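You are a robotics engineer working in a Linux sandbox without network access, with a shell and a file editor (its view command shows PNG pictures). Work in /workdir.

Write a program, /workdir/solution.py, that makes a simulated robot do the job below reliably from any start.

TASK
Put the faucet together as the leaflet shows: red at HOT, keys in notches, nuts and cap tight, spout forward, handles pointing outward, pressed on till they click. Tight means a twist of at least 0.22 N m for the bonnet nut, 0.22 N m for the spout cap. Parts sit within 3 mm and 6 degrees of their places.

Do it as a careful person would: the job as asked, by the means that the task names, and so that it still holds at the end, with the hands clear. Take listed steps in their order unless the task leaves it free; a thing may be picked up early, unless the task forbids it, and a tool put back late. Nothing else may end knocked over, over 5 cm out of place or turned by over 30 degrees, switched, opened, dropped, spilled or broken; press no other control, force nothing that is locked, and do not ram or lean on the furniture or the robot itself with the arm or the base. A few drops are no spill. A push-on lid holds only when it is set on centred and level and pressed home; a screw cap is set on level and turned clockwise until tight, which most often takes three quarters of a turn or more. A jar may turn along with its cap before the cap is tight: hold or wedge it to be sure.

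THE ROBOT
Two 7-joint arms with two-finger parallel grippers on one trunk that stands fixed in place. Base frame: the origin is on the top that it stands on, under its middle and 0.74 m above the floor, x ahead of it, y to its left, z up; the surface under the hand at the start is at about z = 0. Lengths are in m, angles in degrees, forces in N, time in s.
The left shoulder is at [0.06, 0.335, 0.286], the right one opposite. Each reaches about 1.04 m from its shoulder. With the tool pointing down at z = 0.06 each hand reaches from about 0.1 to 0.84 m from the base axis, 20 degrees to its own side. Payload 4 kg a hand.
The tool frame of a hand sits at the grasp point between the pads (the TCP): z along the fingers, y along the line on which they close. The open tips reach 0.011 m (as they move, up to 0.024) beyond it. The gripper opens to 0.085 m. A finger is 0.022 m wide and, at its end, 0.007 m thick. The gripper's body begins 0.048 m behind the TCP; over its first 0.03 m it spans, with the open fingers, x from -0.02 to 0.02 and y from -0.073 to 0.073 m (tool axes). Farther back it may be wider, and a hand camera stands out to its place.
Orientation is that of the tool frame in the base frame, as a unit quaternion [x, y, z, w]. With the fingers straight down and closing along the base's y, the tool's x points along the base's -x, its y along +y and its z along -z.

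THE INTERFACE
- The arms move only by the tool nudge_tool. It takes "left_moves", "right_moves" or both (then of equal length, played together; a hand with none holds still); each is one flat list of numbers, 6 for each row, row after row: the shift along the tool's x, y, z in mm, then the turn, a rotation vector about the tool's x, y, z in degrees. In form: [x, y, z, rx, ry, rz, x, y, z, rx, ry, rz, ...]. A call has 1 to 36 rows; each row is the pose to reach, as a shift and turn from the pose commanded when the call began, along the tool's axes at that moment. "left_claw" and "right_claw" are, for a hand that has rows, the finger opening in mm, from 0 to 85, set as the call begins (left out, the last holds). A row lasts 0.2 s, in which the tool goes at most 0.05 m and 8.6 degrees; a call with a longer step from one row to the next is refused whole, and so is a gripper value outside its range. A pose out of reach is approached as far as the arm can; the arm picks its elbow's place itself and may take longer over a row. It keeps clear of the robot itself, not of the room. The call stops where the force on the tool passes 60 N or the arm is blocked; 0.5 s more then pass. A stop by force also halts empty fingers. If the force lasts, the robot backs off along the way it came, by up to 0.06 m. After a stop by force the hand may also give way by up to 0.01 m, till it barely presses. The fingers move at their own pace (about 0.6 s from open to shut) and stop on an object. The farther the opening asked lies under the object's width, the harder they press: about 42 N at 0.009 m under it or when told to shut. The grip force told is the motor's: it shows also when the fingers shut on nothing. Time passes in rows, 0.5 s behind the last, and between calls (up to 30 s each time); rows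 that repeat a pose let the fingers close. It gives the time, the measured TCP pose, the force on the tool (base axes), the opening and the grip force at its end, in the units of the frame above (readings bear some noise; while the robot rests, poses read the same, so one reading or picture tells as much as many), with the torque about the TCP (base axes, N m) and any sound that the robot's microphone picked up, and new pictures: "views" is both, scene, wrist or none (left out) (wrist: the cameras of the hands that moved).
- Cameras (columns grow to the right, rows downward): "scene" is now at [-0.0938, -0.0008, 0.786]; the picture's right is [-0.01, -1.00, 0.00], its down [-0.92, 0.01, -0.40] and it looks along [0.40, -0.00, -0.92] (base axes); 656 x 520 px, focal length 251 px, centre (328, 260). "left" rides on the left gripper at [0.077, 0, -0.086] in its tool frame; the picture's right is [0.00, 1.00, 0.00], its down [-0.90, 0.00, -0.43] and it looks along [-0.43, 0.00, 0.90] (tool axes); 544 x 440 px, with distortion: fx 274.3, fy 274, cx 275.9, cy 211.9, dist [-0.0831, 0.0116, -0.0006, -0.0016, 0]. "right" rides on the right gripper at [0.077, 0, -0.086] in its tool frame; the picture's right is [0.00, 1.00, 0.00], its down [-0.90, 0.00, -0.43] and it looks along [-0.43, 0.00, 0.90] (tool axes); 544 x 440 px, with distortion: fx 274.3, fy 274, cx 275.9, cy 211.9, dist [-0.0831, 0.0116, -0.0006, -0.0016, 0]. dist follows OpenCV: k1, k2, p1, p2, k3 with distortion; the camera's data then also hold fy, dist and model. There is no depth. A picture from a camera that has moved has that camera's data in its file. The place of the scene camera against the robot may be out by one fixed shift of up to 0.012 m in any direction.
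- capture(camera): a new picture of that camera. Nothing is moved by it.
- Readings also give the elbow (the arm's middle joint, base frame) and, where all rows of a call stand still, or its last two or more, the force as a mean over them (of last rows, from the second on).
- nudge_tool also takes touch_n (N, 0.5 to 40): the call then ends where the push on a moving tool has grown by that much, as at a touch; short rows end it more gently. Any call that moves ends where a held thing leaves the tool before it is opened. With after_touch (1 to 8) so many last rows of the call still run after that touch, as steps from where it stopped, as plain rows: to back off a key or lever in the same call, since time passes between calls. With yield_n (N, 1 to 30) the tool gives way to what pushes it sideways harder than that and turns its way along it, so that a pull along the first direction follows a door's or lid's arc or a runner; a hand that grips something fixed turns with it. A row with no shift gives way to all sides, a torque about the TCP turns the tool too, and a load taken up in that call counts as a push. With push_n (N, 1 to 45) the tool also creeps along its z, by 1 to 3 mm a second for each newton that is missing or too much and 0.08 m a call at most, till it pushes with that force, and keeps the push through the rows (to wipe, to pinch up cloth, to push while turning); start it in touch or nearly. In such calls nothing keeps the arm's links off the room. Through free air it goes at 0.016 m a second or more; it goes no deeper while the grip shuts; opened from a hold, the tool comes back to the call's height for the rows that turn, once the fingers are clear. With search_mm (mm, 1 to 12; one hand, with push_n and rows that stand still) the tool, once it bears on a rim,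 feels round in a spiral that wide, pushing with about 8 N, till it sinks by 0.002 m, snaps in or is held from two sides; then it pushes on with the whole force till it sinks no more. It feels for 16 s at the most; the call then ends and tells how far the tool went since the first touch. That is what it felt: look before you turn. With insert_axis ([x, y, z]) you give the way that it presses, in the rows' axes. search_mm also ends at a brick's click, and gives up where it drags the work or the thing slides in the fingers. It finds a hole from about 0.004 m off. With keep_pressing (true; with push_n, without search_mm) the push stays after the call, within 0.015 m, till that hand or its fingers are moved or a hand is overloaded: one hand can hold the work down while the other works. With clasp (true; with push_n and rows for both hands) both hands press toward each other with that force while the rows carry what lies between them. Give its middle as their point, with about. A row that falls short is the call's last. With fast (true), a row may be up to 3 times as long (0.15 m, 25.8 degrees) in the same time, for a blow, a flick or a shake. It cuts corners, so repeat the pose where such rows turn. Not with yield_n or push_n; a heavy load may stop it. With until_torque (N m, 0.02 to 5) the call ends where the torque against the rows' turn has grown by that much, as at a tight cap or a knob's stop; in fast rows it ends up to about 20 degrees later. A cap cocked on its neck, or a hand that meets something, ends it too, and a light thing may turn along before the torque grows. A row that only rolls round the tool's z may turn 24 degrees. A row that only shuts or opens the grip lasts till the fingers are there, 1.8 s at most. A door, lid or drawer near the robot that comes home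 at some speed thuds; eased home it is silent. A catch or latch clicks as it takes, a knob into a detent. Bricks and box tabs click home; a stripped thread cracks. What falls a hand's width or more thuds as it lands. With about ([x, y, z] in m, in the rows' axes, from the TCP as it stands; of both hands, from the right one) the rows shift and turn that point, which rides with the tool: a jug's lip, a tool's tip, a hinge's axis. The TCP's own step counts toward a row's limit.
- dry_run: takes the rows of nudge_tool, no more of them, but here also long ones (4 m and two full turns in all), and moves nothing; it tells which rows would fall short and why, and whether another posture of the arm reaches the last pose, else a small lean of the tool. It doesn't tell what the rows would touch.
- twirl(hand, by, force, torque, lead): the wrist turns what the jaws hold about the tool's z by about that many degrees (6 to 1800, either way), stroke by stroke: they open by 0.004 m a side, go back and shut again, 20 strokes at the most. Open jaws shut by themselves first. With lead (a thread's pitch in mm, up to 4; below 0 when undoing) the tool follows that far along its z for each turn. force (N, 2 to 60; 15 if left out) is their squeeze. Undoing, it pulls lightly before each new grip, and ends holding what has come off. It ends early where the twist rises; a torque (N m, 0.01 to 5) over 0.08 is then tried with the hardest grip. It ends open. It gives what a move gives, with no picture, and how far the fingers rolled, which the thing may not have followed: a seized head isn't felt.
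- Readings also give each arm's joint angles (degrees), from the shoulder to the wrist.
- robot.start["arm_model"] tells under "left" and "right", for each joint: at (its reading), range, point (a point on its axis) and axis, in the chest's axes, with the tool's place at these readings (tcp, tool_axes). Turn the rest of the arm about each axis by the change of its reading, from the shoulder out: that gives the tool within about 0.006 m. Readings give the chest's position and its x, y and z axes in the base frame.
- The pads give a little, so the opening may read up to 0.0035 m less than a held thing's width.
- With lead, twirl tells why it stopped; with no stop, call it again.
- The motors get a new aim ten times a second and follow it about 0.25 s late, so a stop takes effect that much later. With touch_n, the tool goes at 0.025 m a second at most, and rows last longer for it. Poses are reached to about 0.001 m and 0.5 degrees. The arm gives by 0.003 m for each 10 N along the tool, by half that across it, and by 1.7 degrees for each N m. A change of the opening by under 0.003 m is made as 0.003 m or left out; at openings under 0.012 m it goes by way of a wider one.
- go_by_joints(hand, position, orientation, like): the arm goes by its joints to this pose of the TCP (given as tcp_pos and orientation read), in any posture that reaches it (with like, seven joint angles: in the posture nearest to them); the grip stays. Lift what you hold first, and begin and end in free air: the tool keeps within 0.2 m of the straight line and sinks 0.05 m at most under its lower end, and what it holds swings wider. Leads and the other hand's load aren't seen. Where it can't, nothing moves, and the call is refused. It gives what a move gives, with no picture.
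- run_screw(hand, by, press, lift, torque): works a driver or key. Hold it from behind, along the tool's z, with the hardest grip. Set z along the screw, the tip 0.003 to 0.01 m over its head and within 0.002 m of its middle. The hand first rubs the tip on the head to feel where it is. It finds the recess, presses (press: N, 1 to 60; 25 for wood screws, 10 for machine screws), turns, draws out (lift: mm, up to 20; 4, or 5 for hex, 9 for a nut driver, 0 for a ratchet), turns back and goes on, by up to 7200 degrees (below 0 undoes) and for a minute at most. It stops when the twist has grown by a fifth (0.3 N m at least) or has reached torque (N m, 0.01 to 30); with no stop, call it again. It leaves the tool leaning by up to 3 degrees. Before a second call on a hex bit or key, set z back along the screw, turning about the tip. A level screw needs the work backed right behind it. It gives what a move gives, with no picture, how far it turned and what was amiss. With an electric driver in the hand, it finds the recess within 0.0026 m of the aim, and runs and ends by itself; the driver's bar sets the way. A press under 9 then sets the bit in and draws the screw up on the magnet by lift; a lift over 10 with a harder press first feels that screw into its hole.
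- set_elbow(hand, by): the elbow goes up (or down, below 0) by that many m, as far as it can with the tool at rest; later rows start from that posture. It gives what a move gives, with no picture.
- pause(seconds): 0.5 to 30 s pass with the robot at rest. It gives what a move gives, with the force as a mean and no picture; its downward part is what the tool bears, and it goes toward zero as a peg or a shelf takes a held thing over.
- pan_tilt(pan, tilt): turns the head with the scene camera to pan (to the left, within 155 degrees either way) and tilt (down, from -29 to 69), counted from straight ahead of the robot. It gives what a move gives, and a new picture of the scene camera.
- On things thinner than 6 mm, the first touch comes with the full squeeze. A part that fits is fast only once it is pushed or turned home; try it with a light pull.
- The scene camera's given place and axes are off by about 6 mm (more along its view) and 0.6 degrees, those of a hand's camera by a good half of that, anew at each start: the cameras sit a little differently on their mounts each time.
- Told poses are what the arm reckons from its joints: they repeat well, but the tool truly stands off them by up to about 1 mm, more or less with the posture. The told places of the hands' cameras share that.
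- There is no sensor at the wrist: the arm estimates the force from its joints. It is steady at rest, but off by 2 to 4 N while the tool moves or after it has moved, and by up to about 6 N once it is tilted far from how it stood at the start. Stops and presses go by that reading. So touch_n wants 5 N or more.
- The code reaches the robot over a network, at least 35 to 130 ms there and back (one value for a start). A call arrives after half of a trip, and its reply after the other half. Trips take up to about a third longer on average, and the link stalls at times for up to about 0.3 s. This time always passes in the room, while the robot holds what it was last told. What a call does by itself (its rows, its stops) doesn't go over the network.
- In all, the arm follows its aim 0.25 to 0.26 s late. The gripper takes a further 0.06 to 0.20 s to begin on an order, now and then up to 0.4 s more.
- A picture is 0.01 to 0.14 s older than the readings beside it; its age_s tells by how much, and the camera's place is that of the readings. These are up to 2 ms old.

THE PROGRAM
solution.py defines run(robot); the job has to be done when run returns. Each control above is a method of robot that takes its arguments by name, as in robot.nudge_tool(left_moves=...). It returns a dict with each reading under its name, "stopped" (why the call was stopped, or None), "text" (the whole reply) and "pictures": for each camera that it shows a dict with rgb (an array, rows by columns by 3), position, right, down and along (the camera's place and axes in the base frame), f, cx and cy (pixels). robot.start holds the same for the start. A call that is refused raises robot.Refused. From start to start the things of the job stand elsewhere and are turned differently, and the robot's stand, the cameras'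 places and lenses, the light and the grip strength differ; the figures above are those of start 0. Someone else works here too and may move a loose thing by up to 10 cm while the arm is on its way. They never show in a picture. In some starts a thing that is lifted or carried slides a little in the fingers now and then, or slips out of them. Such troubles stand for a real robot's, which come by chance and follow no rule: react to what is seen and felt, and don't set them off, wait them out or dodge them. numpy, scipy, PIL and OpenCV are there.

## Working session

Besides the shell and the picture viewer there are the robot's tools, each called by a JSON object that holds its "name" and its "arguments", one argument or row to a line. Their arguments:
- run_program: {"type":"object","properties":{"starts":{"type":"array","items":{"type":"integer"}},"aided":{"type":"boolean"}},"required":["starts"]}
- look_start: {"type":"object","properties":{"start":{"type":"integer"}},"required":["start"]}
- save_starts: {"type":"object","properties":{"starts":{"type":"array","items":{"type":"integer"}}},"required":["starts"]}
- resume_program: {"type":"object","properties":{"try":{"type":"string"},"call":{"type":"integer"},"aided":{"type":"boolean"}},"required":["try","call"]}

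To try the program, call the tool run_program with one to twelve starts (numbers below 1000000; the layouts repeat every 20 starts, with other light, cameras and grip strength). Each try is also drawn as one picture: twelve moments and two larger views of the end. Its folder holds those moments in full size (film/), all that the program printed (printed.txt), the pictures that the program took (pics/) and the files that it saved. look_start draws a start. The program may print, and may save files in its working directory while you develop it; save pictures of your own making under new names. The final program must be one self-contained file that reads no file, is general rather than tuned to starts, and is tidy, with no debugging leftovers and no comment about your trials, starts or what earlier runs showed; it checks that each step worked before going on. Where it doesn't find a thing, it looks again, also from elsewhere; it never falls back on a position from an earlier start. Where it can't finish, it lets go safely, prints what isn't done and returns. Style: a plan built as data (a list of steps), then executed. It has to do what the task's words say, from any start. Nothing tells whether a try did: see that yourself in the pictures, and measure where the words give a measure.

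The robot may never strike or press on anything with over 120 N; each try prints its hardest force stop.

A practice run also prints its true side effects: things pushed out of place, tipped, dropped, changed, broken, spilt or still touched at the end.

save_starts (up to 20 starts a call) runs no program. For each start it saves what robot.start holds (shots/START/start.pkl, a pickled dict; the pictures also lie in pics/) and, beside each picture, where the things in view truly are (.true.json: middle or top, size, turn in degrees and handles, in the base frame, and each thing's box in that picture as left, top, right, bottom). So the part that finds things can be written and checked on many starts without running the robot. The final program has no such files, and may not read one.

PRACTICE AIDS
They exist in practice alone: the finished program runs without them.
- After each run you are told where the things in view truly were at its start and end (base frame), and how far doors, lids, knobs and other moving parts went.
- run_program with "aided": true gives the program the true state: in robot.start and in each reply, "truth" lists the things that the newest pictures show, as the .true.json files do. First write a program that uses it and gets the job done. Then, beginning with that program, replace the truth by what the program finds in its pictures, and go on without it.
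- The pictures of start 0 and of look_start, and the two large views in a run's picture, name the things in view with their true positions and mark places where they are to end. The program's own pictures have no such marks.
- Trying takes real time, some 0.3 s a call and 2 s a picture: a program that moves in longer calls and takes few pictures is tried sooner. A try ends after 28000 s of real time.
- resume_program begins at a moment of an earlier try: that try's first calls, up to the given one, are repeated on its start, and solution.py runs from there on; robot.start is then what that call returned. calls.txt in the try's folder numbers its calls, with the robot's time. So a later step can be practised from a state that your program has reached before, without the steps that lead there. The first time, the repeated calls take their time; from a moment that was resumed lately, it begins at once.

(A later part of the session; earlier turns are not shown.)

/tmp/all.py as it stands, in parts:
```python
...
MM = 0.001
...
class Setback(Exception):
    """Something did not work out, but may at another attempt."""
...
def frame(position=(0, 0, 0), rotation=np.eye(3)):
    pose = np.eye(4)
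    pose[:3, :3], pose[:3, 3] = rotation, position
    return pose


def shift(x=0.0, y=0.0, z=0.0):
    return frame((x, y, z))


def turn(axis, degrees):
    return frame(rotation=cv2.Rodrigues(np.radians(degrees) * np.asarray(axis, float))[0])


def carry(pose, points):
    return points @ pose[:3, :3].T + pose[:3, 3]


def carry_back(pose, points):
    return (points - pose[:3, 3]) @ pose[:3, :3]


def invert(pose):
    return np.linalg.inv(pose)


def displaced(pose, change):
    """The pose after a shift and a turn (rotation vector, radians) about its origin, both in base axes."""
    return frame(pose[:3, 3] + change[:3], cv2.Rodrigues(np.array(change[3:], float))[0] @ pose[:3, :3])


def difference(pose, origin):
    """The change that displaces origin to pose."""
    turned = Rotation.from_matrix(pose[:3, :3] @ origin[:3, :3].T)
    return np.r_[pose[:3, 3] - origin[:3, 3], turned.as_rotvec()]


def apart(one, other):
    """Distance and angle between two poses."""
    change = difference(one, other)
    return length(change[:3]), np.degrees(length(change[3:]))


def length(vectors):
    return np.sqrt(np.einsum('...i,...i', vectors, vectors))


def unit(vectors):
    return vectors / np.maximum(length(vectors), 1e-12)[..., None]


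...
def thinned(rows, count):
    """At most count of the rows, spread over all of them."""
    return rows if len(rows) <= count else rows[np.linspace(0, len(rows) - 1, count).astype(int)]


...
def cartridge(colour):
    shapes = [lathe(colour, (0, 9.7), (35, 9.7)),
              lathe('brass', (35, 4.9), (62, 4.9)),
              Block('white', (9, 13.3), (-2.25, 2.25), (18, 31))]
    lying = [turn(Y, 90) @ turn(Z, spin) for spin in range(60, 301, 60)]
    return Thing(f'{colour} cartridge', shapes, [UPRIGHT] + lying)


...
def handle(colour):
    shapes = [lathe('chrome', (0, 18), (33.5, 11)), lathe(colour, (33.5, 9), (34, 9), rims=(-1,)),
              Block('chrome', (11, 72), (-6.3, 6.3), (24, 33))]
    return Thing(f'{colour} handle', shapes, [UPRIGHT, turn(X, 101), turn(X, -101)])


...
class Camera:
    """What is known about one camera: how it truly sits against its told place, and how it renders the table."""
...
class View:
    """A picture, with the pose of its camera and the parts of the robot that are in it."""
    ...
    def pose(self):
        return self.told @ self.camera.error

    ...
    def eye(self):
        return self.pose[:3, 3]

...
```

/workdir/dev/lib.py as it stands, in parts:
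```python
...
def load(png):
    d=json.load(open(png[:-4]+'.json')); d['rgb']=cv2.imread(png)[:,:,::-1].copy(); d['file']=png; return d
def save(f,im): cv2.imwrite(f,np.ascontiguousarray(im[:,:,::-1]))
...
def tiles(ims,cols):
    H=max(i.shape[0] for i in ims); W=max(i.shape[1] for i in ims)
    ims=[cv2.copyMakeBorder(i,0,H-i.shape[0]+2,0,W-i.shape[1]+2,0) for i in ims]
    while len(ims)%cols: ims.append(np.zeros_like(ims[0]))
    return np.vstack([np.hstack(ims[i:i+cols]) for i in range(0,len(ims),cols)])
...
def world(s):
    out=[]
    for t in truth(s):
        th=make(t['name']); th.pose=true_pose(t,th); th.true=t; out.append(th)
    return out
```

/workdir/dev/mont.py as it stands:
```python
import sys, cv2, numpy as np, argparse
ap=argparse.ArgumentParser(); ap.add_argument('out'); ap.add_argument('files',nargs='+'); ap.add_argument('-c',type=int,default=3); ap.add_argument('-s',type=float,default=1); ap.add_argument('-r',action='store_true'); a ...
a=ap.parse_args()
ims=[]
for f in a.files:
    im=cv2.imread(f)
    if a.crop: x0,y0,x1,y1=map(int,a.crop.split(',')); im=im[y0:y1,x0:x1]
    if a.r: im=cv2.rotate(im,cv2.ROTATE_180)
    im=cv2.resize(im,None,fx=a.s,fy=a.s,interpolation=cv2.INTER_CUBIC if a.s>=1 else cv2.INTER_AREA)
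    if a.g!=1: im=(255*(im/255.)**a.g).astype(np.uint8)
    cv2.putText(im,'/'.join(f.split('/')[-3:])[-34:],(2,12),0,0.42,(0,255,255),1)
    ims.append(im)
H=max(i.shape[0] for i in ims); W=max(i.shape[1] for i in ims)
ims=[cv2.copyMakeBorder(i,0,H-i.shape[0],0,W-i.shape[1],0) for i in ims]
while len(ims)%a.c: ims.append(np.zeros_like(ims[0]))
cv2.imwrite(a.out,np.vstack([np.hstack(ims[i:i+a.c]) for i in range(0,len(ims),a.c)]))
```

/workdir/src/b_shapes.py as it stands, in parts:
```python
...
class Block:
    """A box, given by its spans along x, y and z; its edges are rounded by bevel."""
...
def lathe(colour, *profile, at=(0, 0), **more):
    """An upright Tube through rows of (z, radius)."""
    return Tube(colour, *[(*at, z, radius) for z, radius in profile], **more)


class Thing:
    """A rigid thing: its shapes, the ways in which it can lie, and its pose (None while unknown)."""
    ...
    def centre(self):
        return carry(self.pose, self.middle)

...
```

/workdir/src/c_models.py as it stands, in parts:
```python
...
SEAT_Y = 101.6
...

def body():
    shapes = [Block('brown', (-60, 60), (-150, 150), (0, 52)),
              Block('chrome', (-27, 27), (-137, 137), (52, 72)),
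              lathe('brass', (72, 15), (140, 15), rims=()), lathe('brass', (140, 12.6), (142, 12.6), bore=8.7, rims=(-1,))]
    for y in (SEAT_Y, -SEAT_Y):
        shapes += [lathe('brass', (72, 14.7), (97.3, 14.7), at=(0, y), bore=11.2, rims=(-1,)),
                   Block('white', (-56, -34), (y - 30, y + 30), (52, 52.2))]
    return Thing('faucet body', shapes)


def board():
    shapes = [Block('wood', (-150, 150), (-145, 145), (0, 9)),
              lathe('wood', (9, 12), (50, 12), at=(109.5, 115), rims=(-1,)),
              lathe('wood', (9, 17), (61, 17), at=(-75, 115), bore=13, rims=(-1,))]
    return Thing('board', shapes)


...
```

View /tmp/a.png

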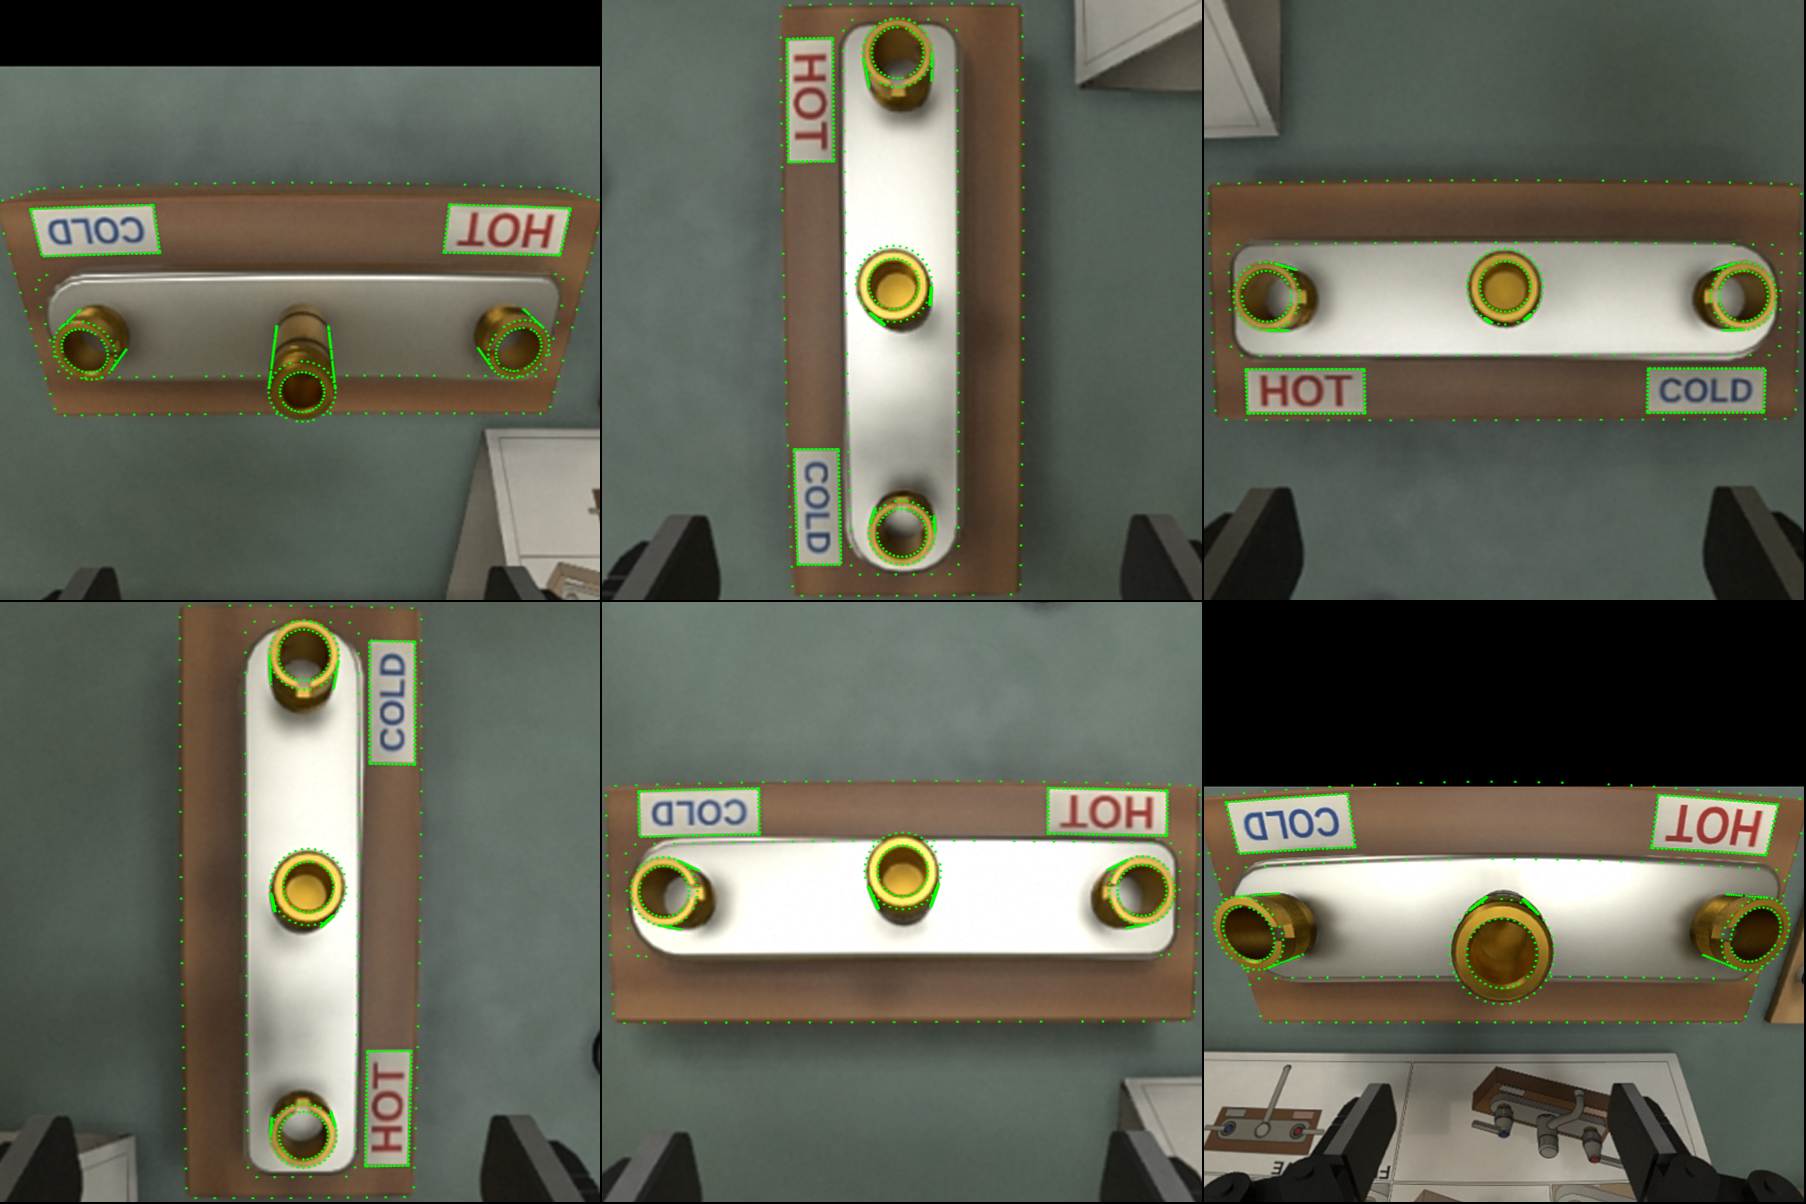

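```bash
cd /workdir; python3 - <<'E'
s=open('src/c_models.py').read()
a=s.index('def body():'); b=s.index('def board():')
s=s[:a]+'''def body():
    shapes = [Block('brown', (-60, 60), (-150, 150), (0, 52), bevel=3),
              Block('chrome', (-26.2, 26.2), (-131, 131), (45, 72), bevel=4),
              lathe('brass', (72, 13.1), (142, 13.1), bore=8.7, rims=(-1,))]
    for y in (SEAT_Y, -SEAT_Y):
        shapes += [lathe('brass', (72, 14.5), (97.2, 14.5), at=(0, y), bore=10.7, rims=(-1,)),
                   Block('white', (-56.1, -33.7), (y - 30.3, y + 30.3), (52.2, 52.4))]
    return Thing('faucet body', shapes)


'''+s[b:]
s+='''
def robot_stand():
    shapes = [lathe('white', (0, 52), (340, 52), at=(60, y)) for y in (335, -335)]
    shapes += [Block('dark', (-130, 45), (-45, 45), (0, 860))]
    return Thing('robot', shapes, berth=0.006)

'''
open('src/c_models.py','w').write(s)
E
cat > src/f_arm.py <<'E'

# ---------------------------------------------------------------- arms and hands

DOWN = frame(rotation=np.diag([-1.0, 1.0, -1.0]))
CAMERA_MOUNT = shift(0.077, 0, -0.086) @ turn(Y, -25.4) @ turn(Z, 90)
UPPER_ARM, FOREARM, WRIST_TO_TCP = 0.4208, 0.3143, 0.3095
JOINT_RANGES = np.array([(-168, 168), (-120, 120), (-168, 168), (18, 142), (-110, 110), (12, 113), (-169, 169)])
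WIDE_OPEN = 0.085


def tip_reach(opening):
    """How far the fingertips are beyond the TCP."""
    return np.sqrt(0.05715 ** 2 - (opening / 2 - 0.0049) ** 2) - 0.0325


def hand_balls(opening):
    """The hand as rows of (x, y, z, radius) in the tool frame."""
    inner, tips, share = opening / 2 / MM, tip_reach(opening) / MM, opening / WIDE_OPEN
    finger = [(x, inner + 3.5, tips - back, 3.6) for x in (-7.5, -2.5, 2.5, 7.5) for back in (3.5, 9, 14)]
    finger += [(x, inner + 6, tips - back, 6.3) for x in (-7, 0, 7) for back in (20, 28, 36)]
    finger += [(x, inner + 8, tips - 47, 9) for x in (-10, 0, 10)] + [(x, inner + 22, tips - 51, 10) for x in (-5, 5)]
    knuckle = np.array([0, 55 + 7 * share, -64 - 24 * share, 13])
    finger += [knuckle, (knuckle + (0, inner + 22, tips - 51, 13)) / 2]
    middle = [(0, y, -68, 20) for y in (-30, -10, 10, 30)] + [(0, 0, z, 42) for z in (-105, -135)]
    return np.vstack([finger, np.array(finger) * (1, -1, 1, 1), middle]) * MM


WRIST_BALLS = np.array([(83, 0, -100, 30), (52, 0, -128, 26), (52, -20, -168, 32), (52, 20, -168, 32),
                        (0, 0, -180, 50), (0, 0, -225, 52), (0, 0, -270, 56), (0, 0, -310, 60)]) * MM


class Arm:
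    """One arm's kinematics and its last readings. Joint angles are mirrored so that both arms count alike."""

    def __init__(self, name, side):
        self.name, self.shoulder = name, np.array([0.06, side * 0.335, 0.286])
        self.signs = np.array([-side, 1, side, 1, side, 1, side])
        self.camera = Camera()
        self.tool = self.aim = self.joints = self.opening = self.force = None
        self.load = self.grip = None

    def read(self, reply):
        rotation = Rotation.from_quat(reply[f'{self.name}_orientation']).as_matrix()
        self.tool = frame(reply[f'{self.name}_tcp_pos'], rotation)
        self.joints = np.array(reply[f'{self.name}_joint angles']) * self.signs
        self.opening = reply[f'{self.name}_width']
        self.force = np.array(reply[f'{self.name}_force'])

    def posture(self, tool, twist=0.0, checked=True):
        """Joint angles that reach a tool pose with the given third joint, or None."""
        way = carry(tool, -WRIST_TO_TCP * Z) - self.shoulder
        cosine = (way @ way - UPPER_ARM ** 2 - FOREARM ** 2) / (2 * UPPER_ARM * FOREARM)
        elbow, third = np.arccos(np.clip(cosine, -1, 1)), np.radians(twist)
        ahead, aside = FOREARM * np.sin(elbow) * np.array([np.cos(third), np.sin(third)])
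        out = np.sqrt(max(way[:2] @ way[:2] - aside ** 2, 0))
        first = np.arctan2(way[1], way[0]) - np.arctan2(aside, out)
        second = np.arctan2(out, way[2]) - np.arctan2(ahead, UPPER_ARM + FOREARM * np.cos(elbow))
        upper = np.degrees([first, second, third, elbow])
        rest = (turn(Z, upper[0]) @ turn(Y, upper[1]) @ turn(Z, twist) @ turn(Y, upper[3])).T @ tool
        wrist = np.degrees([np.arctan2(rest[1, 2], rest[0, 2]), np.arccos(np.clip(rest[2, 2], -1, 1)),
                            np.arctan2(-rest[2, 1], rest[2, 0])])
        joints = np.r_[upper, wrist]
        reached = out > 0.1 and np.all((joints >= JOINT_RANGES[:, 0]) & (joints <= JOINT_RANGES[:, 1]))
        return joints if reached or not checked else None

    def skeleton(self, joints):
        """Elbows, wrists and tool poses for rows of joint angles."""
        upper = Rotation.from_euler('ZYZ', joints[:, :3], degrees=True)
        fore = upper * Rotation.from_euler('Y', joints[:, 3:4], degrees=True)
        hand = fore * Rotation.from_euler('ZYZ', joints[:, 4:] + (0, 0, 180), degrees=True)
        elbows = self.shoulder + upper.apply(UPPER_ARM * Z)
        wrists = elbows + fore.apply(FOREARM * Z)
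        tools = np.tile(np.eye(4), (len(joints), 1, 1))
        tools[:, :3, :3], tools[:, :3, 3] = hand.as_matrix(), wrists + hand.apply(WRIST_TO_TCP * Z)
        return elbows, wrists, tools

    def link_balls(self, joints):
        """Upper arm and forearm as balls, for rows of joint angles."""
        elbows, wrists, _ = self.skeleton(joints)
        centres = [self.shoulder + share * (elbows - self.shoulder) for share in np.linspace(0.45, 1, 5)]
        centres += [elbows + share * (wrists - elbows) for share in (0.2, 0.4, 0.6, 0.8)]
        return np.concatenate([np.stack(centres, 1), np.full((len(joints), len(centres), 1), 0.062)], -1)

    def balls(self, wrist=True):
        """The arm as it stands now."""
        local = np.vstack([hand_balls(self.opening), WRIST_BALLS[0 if wrist else len(WRIST_BALLS):]])
        return np.vstack([placed(self.tool[None], local)[0], self.link_balls(self.joints[None])[0]])


def placed(poses, balls):
    """The balls at each of the poses."""
    centres = balls[:, :3] @ poses[:, :3, :3].transpose(0, 2, 1) + poses[:, None, :3, 3]
    return np.concatenate([centres, np.broadcast_to(balls[:, 3:], (*centres.shape[:2], 1))], -1)


def load_balls(thing, grip):
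    """A thing that is held at the pose grip, as balls in the tool frame."""
    points = carry(grip, thinned(thing.skin[:, :3], 90))
    return np.c_[points, np.full(len(points), MM)]


class Room:
    """The table, the walls (rows of outward normal and distance) and the things, as obstacles."""

    def __init__(self, things):
        self.things, self.walls = things, np.empty((0, 4))

    def gaps(self, balls, ignore=(), table=True):
        """The free space round each of the balls, up to 5 cm."""
        centres, radii = balls.reshape(-1, 4)[:, :3], balls.reshape(-1, 4)[:, 3]
        gaps = np.minimum(centres[:, 2] - radii if table else 1, np.full(len(radii), 0.05))
        for wall in self.walls:
            gaps = np.minimum(gaps, wall[3] - centres @ wall[:3] - radii)
        for thing in self.things:
            if thing.pose is not None and thing not in ignore:
                near = np.flatnonzero(length(centres - thing.centre) - radii < thing.reach + 0.05)
                if len(near):
                    gap = thing.distance(carry_back(thing.pose, centres[near])) - radii[near] - thing.berth
                    gaps[near] = np.minimum(gaps[near], gap)
        return gaps.reshape(balls.shape[:-1])

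E
cat > src/g_rig.py <<'E'

# ---------------------------------------------------------------- moving and looking

TWISTS = (0, 25, -25, 50, -50)
TRAVEL_GAP = 0.018
PARKED = np.array([0, -12, 0, 45, 0, 110, 0])
TUCKED = np.array([0, -5, 0, 95, 0, 90, 0])


def effort(one, other):
    """Roughly the seconds that a move between two postures takes."""
    return np.abs((one - other) * (1, 1, 1, 1, 1, 1, 0.6)).max() / 40


class Rig:
    """The robot in its room: moves the arms clear of obstacles and takes pictures."""

    def __init__(self, robot, room):
        self.robot, self.room = robot, room
        self.arms = [Arm('left', 1), Arm('right', -1)]
        self.head = Camera()
        self.parked = set()
        self.note(robot.start)

    def note(self, reply):
        for arm in self.arms:
            arm.read(reply)
            if arm.aim is None or reply['stopped'] or np.any(np.greater(apart(arm.aim, arm.tool), (2.5 * MM, 1.5))):
                arm.aim = arm.tool
        return reply

    def other(self, arm):
        return self.arms[arm is self.arms[0]]

    def view(self, picture, arm=None):
        balls = np.vstack([each.balls(wrist=each is not arm) for each in self.arms])
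        return View(picture, arm.camera if arm else self.head, balls)

    def snap(self, arm=None):
        name = arm.name if arm else 'scene'
        return self.view(self.robot.capture(camera=name)['pictures'][name], arm)

    def clearance(self, arm, joints, opening=None, carried=None, ignore=(), both=True):
        """The least free space round the arm and its load, for each row of joint angles."""
        local = [hand_balls(arm.opening if opening is None else opening), WRIST_BALLS]
        carried = carried or (arm.load and (arm.load, arm.grip))
        if carried:
            local, ignore = local + [load_balls(*carried)], (*ignore, carried[0])
        balls = np.concatenate([placed(arm.skeleton(joints)[2], np.vstack(local)), arm.link_balls(joints)], 1)
        gaps = self.room.gaps(balls, ignore)
        if both:
            others = self.other(arm).balls()
            for other in others[others[:, 3] > 0.009]:
                gaps = np.minimum(gaps, length(balls[..., :3] - other[:3]) - balls[..., 3] - other[3] - 0.01)
        return gaps.min(1)

    def route(self, arm, goal):
        """Postures that lead from the present one to the goal with room to spare, or None."""
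        def detours(joints):
            tool = arm.skeleton(joints[None])[2][0]
            raised = [arm.posture(shift(z=rise) @ tool, joints[2]) for rise in (0.06, 0.15)]
            tucked = TUCKED + np.r_[joints[0] + joints[2], np.zeros(5), np.clip(joints[6], -165, 165)]
            return [[]] + [[via] for via in raised if via is not None] + [[tucked]]

        def free(one, other):
            key = (*one, *other)
            if key not in checked:
                path = np.linspace(one, other, 3 + int(np.abs(other - one).max() / 2.5))
                checked[key] = self.clearance(arm, path).min() >= needed
            return checked[key]

        start = arm.posture(arm.tool, arm.joints[2], checked=False)
        start += np.round((arm.joints - start) / 360) * 360
        ends = self.clearance(arm, np.array([start, goal]))
        needed, checked = min(TRAVEL_GAP, ends[0] - 2 * MM, max(ends[1] - 2 * MM, 3 * MM)), {}
        routes = [[start, *first, *second, goal] for first in detours(start) for second in detours(goal)]
        for route in sorted(routes, key=lambda r: sum(effort(a, b) + 0.5 for a, b in zip(r, r[1:]))):
            if all(free(a, b) for a, b in zip(route, route[1:])):
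                return route
        return None

    def travel(self, arm, goal):
        """Takes the arm to a posture, after parking the other one."""
        self.park(self.other(arm))
        self.follow_route(arm, goal)

    def follow_route(self, arm, goal):
        route = self.route(arm, goal)
        if route is None:
            raise Setback(f'no free way for the {arm.name} arm')
        self.parked.discard(arm)
        for one, other in zip(route, route[1:]):
            legs = 1 + int(np.abs(other - one)[:6].max() / 65)
            stops = np.linspace(one, other, legs + 1)[1:]
            for joints, tool in zip(stops, arm.skeleton(stops)[2]):
                try:
                    reply = self.robot.go_by_joints(
                        hand=arm.name, position=tool[:3, 3].tolist(), like=(joints * arm.signs).tolist(),
                        orientation=Rotation.from_matrix(tool[:3, :3]).as_quat().tolist())
                except self.robot.Refused as refusal:
                    raise Setback(f'the {arm.name} arm cannot go there: {refusal}') from None
                arm.aim = tool
                if self.note(reply)['stopped']:
                    raise Setback(f'the {arm.name} arm was stopped: {reply["stopped"]}')

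    def park(self, arm):
        """Raises the arm out of the other's way and out of the head camera's view."""
        if arm in self.parked:
            return
        for heading in (0, 20, -20, 40, -40, 60, -60):
            goal = PARKED + np.r_[heading, np.zeros(5), np.clip(arm.joints[6], -165, 165)]
            if self.clearance(arm, goal[None])[0] > TRAVEL_GAP and self.route(arm, goal):
                self.follow_route(arm, goal)
                self.parked.add(arm)
                return
        raise Setback(f'no place to park the {arm.name} arm')

    def nudge(self, arm, poses, opening=None, **options):
        """Takes the tool through the poses, one row each."""
        changes = invert(arm.aim) @ np.array(poses)
        rows = np.c_[changes[:, :3, 3] / MM, Rotation.from_matrix(changes[:, :3, :3]).as_rotvec(degrees=True)]
        options[f'{arm.name}_moves'] = rows.ravel().tolist()
        if opening is not None:
            options[f'{arm.name}_claw'] = float(opening / MM)
        reply = self.robot.nudge_tool(**options)
        arm.aim = poses[-1]
        return self.note(reply)

    def slide(self, arm, goal, stride=0.03, **options):
        """Takes the tool straight to a pose."""
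        distance, angle = apart(goal, arm.aim)
        rows, change = min(36, 1 + int(max(distance / stride, angle / 7))), difference(goal, arm.aim)
        return self.nudge(arm, [displaced(arm.aim, change * (k + 1) / rows) for k in range(rows)], **options)

    def set_fingers(self, arm, opening):
        self.nudge(arm, [arm.aim], opening)

    def viewpoints(self, arm, target, distance):
        """Postures with free space round them in which the hand's camera sees the target, and their sight lines."""
        found = []
        for yaw, pitch in itertools.product(range(0, 360, 20), (0, 20, -15)):
            tool = turn(Z, yaw) @ DOWN @ turn(Y, pitch)
            sight = (tool @ CAMERA_MOUNT)[:3, :3] @ unit(np.array([0, -0.15, 1]))
            tool[:3, 3] = target - distance * sight - (tool @ CAMERA_MOUNT)[:3, 3]
            joints = arm.posture(tool)
            if joints is not None:
                found.append((joints, sight))
        if not found:
            return []
        gaps = self.clearance(arm, np.array([joints for joints, _ in found]), WIDE_OPEN, both=False)
        lines = np.array([target - np.linspace(0.4, 0.7, 8)[:, None] * distance * sight for _, sight in found])
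        in_sight = self.room.gaps(np.concatenate([lines, np.zeros((len(found), 8, 1))], -1)).min(1) > 0.005
        return [each for each, free in zip(found, (gaps > TRAVEL_GAP) & in_sight) if free]

    def look_round(self, arm, target, distances, variety=35):
        """Views of the target, one from each distance, with sight lines about variety degrees apart."""
        def merit(option):
            angles = [np.degrees(np.arccos(np.clip(option[1] @ unit(target - view.eye), -1, 1))) for view in views]
            return min(angles + [variety]) / 6 - effort(arm.joints, option[0])

        views = []
        self.park(self.other(arm))
        for distance in distances:
            options = self.viewpoints(arm, target, distance) or self.viewpoints(arm, target, distance + 0.06)
            for joints, _ in sorted(options, key=merit, reverse=True)[:4]:
                try:
                    self.travel(arm, joints)
                except Setback:
                    continue
                views.append(self.snap(arm))
                break
        return views

E
cat > /tmp/t2.py <<'E'
import sys; sys.path.insert(0,'/workdir/dev')
from lib import *
class Fake:
    def __init__(s,n): s.start=pickle.load(open(f'/workdir/shots/{n}/start.pkl','rb'))
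ims=[]
for s in (0,3,13):
    r=Rig(Fake(s),Room(world(s)))
    for a in r.arms:
        e,w,T=a.skeleton(a.joints[None]); print(a.joints,a.posture(a.tool,a.joints[2],False),np.array(apart(T[0],a.tool)),e[0]-r.robot.start[a.name+'_elbow'])
    v=r.view(r.robot.start['pictures']['left'],r.arms[0]); print(np.array(apart(v.told,r.arms[0].tool@CAMERA_MOUNT))*[1000,1])
    for v in (v,r.view(r.robot.start['pictures']['scene'])):
        im=(255*(v.rgb/255)**.7).astype(np.uint8); m=(v.robot_depth<9).astype(np.uint8); im[cv2.morphologyEx(m,cv2.MORPH_GRADIENT,np.ones((2,2)))>0]=(255,0,0); ims.append(im)
save('/tmp/a.png',tiles(ims[::2]+ims[1::2],3))
E
python3 /tmp/t2.py
```

```text
[  5.    6.8 -23.   97.2   2.8  76.6 161.5] [  3.97   6.23 -23.    97.73   2.61  76.59 160.49] [0.01 0.04] [ 0. -0. -0.]
[   7.4   23.5   32.6   86.5  -13.    73.7 -138.6] [   8.02   22.91   32.6    86.86  -12.68   73.84 -138.03] [0.01 0.04] [ 0.  0. -0.]
[0.42 0.06]
[ -31.6   23.    70.4   98.5  -22.5   74.5 -136.4] [ -31.16   25.49   70.4    97.31  -24.81   74.88 -135.88] [0.01 0.11] [-0.01 -0.    0.  ]
[  42.    19.5    3.5   84.7   -1.2   75.9 -134.3] [  42.76   19.87    3.5    84.1    -1.22   76.07 -133.66] [0.01 0.12] [-0. -0. -0.]
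[1.17 0.14]
[   1.1   27.2   38.2   76.4  -16.5   82.  -141.5] [   0.75   28.15   38.2    75.75  -17.07   81.91 -141.88] [0.01 0.09] [-0. -0.  0.]
[  46.9   23.8    1.3   82.9   -0.5   73.3 -131.8] [  47.46   24.22    1.3    82.17   -0.48   73.53 -131.22] [0.01 0.09] [-0. -0. -0.]
[1.09 0.26]
```

View /tmp/a.png

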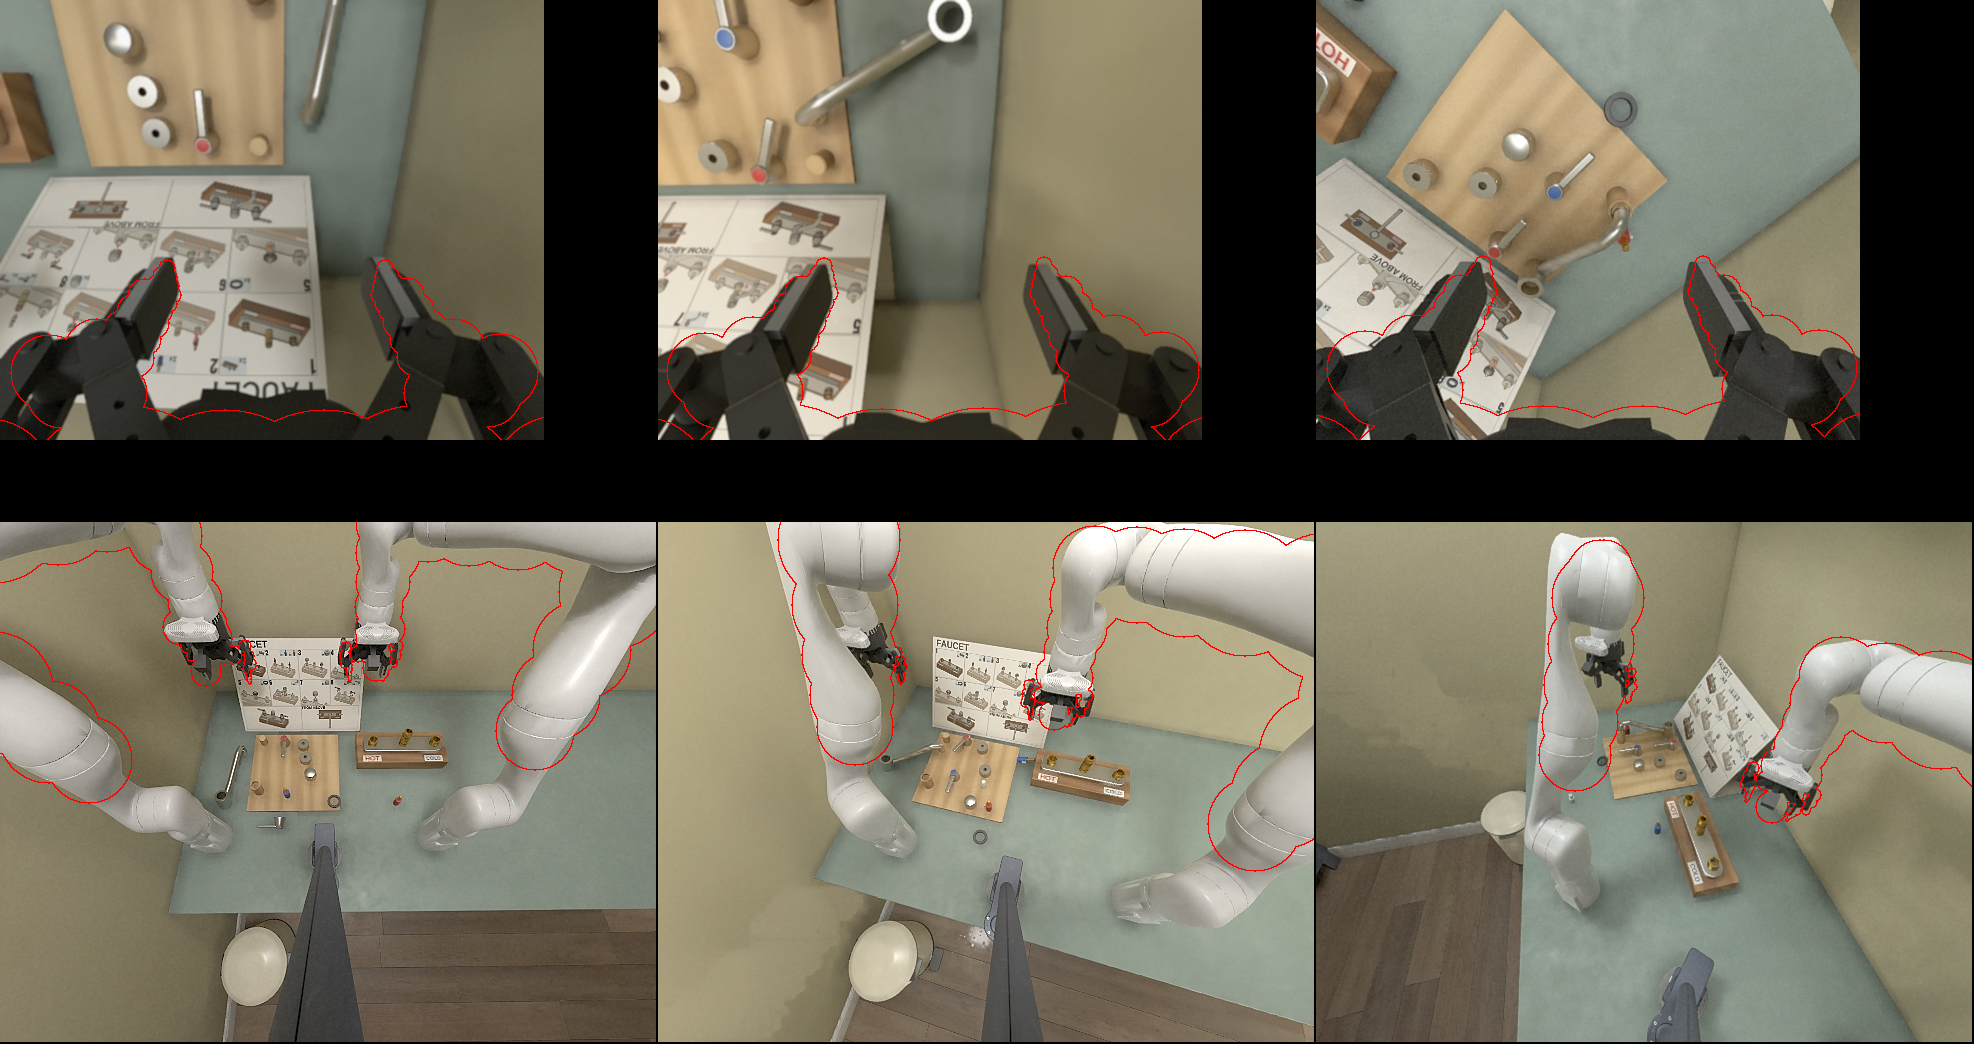

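```bash
cd /workdir; df -h . | tail -1; cat > dev/build.py <<'E'
import sys,glob
s=''.join(open(f).read() for f in sorted(glob.glob('/workdir/src/*.py')))
for f in sys.argv[1:]: s+='\n\n'+open(f).read()
open('/workdir/solution.py','w').write(s.rstrip()+'\n'); compile(s,'solution.py','exec'); print(len(s.split('\n')),'lines')
E
cat > dev/collect.py <<'E'
import pickle,time
def make(name):
    return {'red cartridge':lambda:cartridge('red'),'blue cartridge':lambda:cartridge('blue'),'diverter valve':diverter,'bearing ring':ring,'spout':spout,'bonnet nut':nut,'hot handle':lambda:handle('red'),'cold handle':lambda:handle('blue'),'spout cap':cap,'leaflet':leaflet,'faucet parts board':board,'faucet body':body}[name]()
def true_pose(t,th):
    n=t['name']; yaw=t['yaw']+(90 if n in('leaflet','faucet parts board','faucet body') else 180 if 'handle' in n else -90 if n=='spout' else 0)
    if n=='leaflet': return frame([*t['centre'][:2],0])@turn(Z,yaw)@shift(-.0965)@th.rests[0]
    return frame(t['centre'])@turn(Z,yaw)@frame(-th.middle)
def run(robot):
    things=[]
    for t in robot.start['truth']:
        th=make(t['name']); th.pose=true_pose(t,th); th.true=t; things.append(th)
    st=robot_stand(); st.pose=np.eye(4); room=Room(things+[st]); B=[t for t in things if t.name=='faucet body'][0]; Bd=[t for t in things if t.name=='board'][0]
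    room.walls=np.array([[*B.pose[:3,i],B.pose[:3,i]@B.pose[:3,3]+d] for i,d in ((0,.3),(1,.7))])
    rig=Rig(robot,room); log=[]; tag=['']; v0=Rig.view; n0=Rig.note; T=[0]; errs=[]
    def view(s,pic,arm=None):
        log.append(dict(tag=tag[0],cam=arm.name if arm else 'scene',pos=pic['position'],arms=[(a.tool,a.joints,a.opening) for a in s.arms])); return v0(s,pic,arm)
    def note(s,r):
        aims=[a.aim for a in s.arms]; out=n0(s,r); T[0]=r['time_s']
        if r['stopped']: print('STOP',r['stopped'])
        errs.append(np.max([apart(x,a.tool) for x,a in zip(aims,s.arms)],0)*[1000,1]); return out
    Rig.view=view; Rig.note=note; L,R=rig.arms; t0=time.time()
    def mark(x): print(x,'sim',round(T[0]),'pics',len(log),end='; ')
    try:
        for a in sorted(rig.arms,key=lambda a:-a.tool[2,3]): rig.park(a)
        tag[0]='scene'; rig.snap()
        c=(B.centre+2*Bd.centre)/3
        r=robot.pan_tilt(pan=float(np.degrees(np.arctan2(c[1],c[0]+.09))),tilt=62); rig.note(r); rig.view(r['pictures']['scene']); mark('park')
        for a in (R,L):
            tag[0]='body'; rig.look_round(a,carry(B.pose,Z*.07),(.28,.24,.28,.24),60); mark('cal')
            mine=[t for t in things if t.name not in('faucet body','board','leaflet') and (length(t.centre[:2]-L.shoulder[:2])>.27 and t.centre[1]>0)==(a is L)]
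            if a is L:
                tag[0]='wide'
                for d in ([.05,0,0],[-.17,-.12,0],[-.17,.12,0]): rig.look_round(a,carry(Bd.pose,np.array(d)),(.32,),20)
            for t in sorted(mine,key=lambda t:t.centre[1]):
                if t.name in('bonnet nut',) and t is not [x for x in mine if x.name==t.name][0]: continue
                tag[0]=t.name; n=len(rig.look_round(a,t.centre,(.26,.26) if t.name=='spout' else (.19,.19),35))
                if n<2: print('FEW',t.name,a.name,n)
            mark('parts')
    except Setback as e: print('SETBACK',e)
    print('err',np.round(np.median(errs,0),2),np.round(np.max(errs,0),2))
    pickle.dump(log,open('log.pkl','wb'))
E
python3 dev/build.py dev/collect.py
```

```text
/dev/vda        252G  1.6G   80G   2% /
821 lines
```

{"name": "run_program", "arguments": {
  "starts": [0,13],
  "aided": true
}}

```text
start 0: the program ran to its end; ended at 107 s after 60 calls; force stops 0; side effects: none; picture: runs/011_start0/film.png
truly, at the start (base frame, m): red cartridge middle [0.168, -0.235, 0.031], turned -60.0 degrees; blue cartridge middle [0.193, 0.121, 0.04], turned -6.0 degrees; bearing ring middle [0.17, -0.031, 0.013], turned 165.0 degrees; spout middle [0.261, 0.301, 0.032], turned 79.0 degrees; bonnet nut middle [0.377, 0.074, 0.021], turned -170.0 degrees; hot handle middle [0.366, 0.14, 0.026], turned 0.0 degrees; bonnet nut middle [0.323, 0.065, 0.021], turned 90.0 degrees; cold handle middle [0.1, 0.167, 0.013], turned -92.0 degrees; spout cap middle [0.262, 0.047, 0.026], turned -21.0 degrees; leaflet middle [0.544, 0.08, 0.133], turned -90.0 degrees; faucet body middle [0.35, -0.26, 0.071], turned -90.0 degrees; faucet parts board middle [0.285, 0.1, 0.031], turned -90.0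 degrees
truly, at the end (base frame, m): red cartridge middle [0.168, -0.235, 0.031], turned -60.0 degrees; blue cartridge middle [0.193, 0.121, 0.04], turned -6.0 degrees; bearing ring middle [0.17, -0.031, 0.013], turned 165.0 degrees; spout middle [0.261, 0.301, 0.032], turned 79.0 degrees; bonnet nut middle [0.377, 0.074, 0.021], turned -170.0 degrees; hot handle middle [0.366, 0.14, 0.026], turned 0.0 degrees; bonnet nut middle [0.323, 0.065, 0.021], turned 90.0 degrees; cold handle middle [0.1, 0.167, 0.013], turned -92.0 degrees; spout cap middle [0.262, 0.047, 0.026], turned -21.0 degrees; faucet parts board middle [0.285, 0.1, 0.031], turned -90.0 degrees; leaflet middle [0.544, 0.08, 0.133], turned -90.0 degrees; faucet body middle [0.35, -0.26, 0.071], turned -90.0 degrees
park sim 7 pics 2; cal sim 21 pics 6; parts sim 58 pics 16; cal sim 81 pics 20; parts sim 107 pics 29; err [0.49 0.35] [0.92 0.4 ]

start 13: the program ran to its end; ended at 106 s after 66 calls; force stops 0; side effects: none; picture: runs/011_start13/film.png
truly, at the start (base frame, m): red cartridge middle [0.64, 0.582, 0.031], turned 103.0 degrees; blue cartridge middle [0.322, 0.252, 0.031], turned 12.0 degrees; diverter valve middle [0.267, 0.545, 0.02], turned 118.0 degrees; bearing ring middle [0.461, 0.57, 0.009], turned -164.0 degrees; spout middle [0.652, 0.501, 0.059], turned -135.0 degrees; bonnet nut middle [0.544, 0.292, 0.021], turned 160.0 degrees; hot handle middle [0.641, 0.406, 0.026], turned -45.0 degrees; bonnet nut middle [0.557, 0.383, 0.021], turned 45.0 degrees; cold handle middle [0.545, 0.502, 0.026], turned -45.0 degrees; spout cap middle [0.504, 0.437, 0.026], turned 45.0 degrees; faucet body middle [0.347, 0.134, 0.071], turned -135.0 degrees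; faucet parts board middle [0.555, 0.435, 0.031], turned -135.0 degrees; leaflet middle [0.737, 0.249, 0.133], turned -135.0 degrees
truly, at the end (base frame, m): red cartridge middle [0.64, 0.582, 0.031], turned 103.0 degrees; blue cartridge middle [0.322, 0.252, 0.031], turned 12.0 degrees; diverter valve middle [0.267, 0.545, 0.02], turned 118.0 degrees; bearing ring middle [0.461, 0.57, 0.009], turned -164.0 degrees; spout middle [0.652, 0.501, 0.059], turned -135.0 degrees; bonnet nut middle [0.544, 0.292, 0.021], turned 160.0 degrees; hot handle middle [0.641, 0.406, 0.026], turned -45.0 degrees; bonnet nut middle [0.557, 0.383, 0.021], turned 45.0 degrees; cold handle middle [0.545, 0.502, 0.026], turned -45.0 degrees; spout cap middle [0.504, 0.437, 0.026], turned 45.0 degrees; faucet parts board middle [0.555, 0.435, 0.031], turned -135.0 degrees; leaflet middle [0.737, 0.249, 0.133], turned -135.0 degrees
park sim 7 pics 2; cal sim 23 pics 6; parts sim 23 pics 6; cal sim 40 pics 10; parts sim 106 pics 31; err [0.69 0.18] [1.23 0.46]
```

```bash
cd /workdir; ls -la --time-style=full-iso runs/01[12]*/ | cut -c 25-
```

```text
t   4096 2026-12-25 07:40:48.449016018 +0000 .
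t   4096 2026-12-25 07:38:21.165022633 +0000 ..
t   1229 1970-01-01 00:00:00.000000000 +0000 calls.txt
t   4096 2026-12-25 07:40:48.441016019 +0000 film
t 979834 1970-01-01 00:00:00.000000000 +0000 film.png
t  17373 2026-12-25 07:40:36.398670354 +0000 log.pkl
t   4096 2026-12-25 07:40:36.380046733 +0000 pics
t    131 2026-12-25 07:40:36.393016560 +0000 printed.txt
t  40047 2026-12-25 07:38:21.169251360 +0000 solution.py



t    4096 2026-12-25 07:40:53.665015784 +0000 .
t    4096 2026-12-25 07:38:21.165022633 +0000 ..
t    1354 1970-01-01 00:00:00.000000000 +0000 calls.txt
t    4096 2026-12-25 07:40:53.657015785 +0000 film
t 1154508 1970-01-01 00:00:00.000000000 +0000 film.png
t   18528 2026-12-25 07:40:41.828404426 +0000 log.pkl
t    4096 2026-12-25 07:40:41.810031303 +0000 pics
t     130 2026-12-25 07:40:41.825016316 +0000 printed.txt
t   40047 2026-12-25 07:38:21.061477301 +0000 solution.py
```

View /workdir/runs/011_start0/film.png

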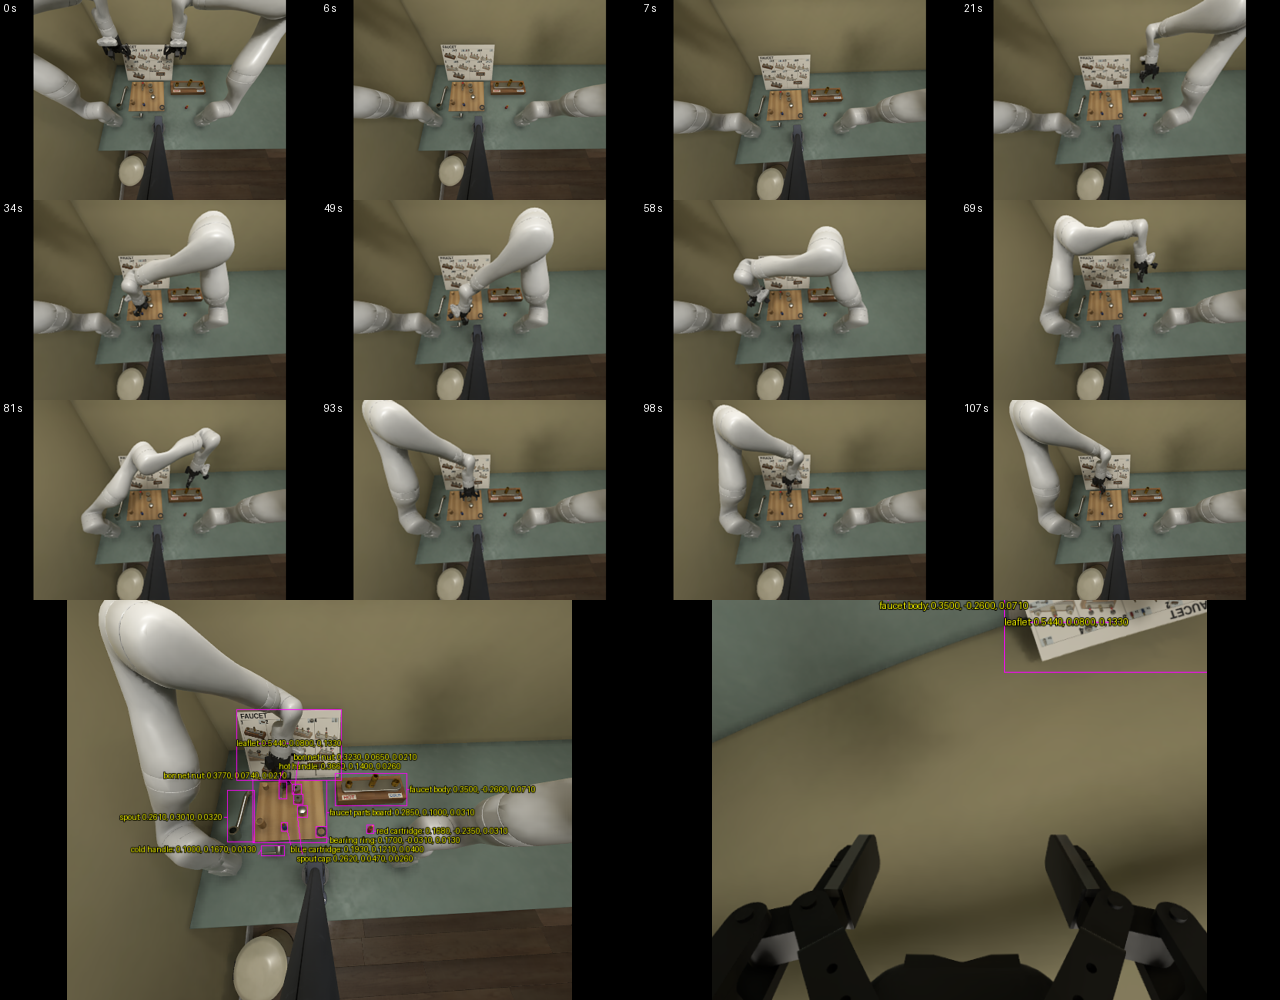

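```bash
cd /workdir
head -12 runs/011_start0/calls.txt; python3 dev/mont.py /tmp/m.png $(ls runs/011_start0/pics/*.png | sed -n '4,32p') -c 6 -s 0.55
```

```text
1 3.2 s go_by_joints
2 6.0 s go_by_joints
3 6.1 s capture
4 7.2 s pan_tilt
5 10.2 s go_by_joints
6 10.3 s capture
7 13.1 s go_by_joints
8 13.2 s capture
9 17.8 s go_by_joints
10 17.9 s capture
11 20.6 s go_by_joints
12 20.7 s capture
```

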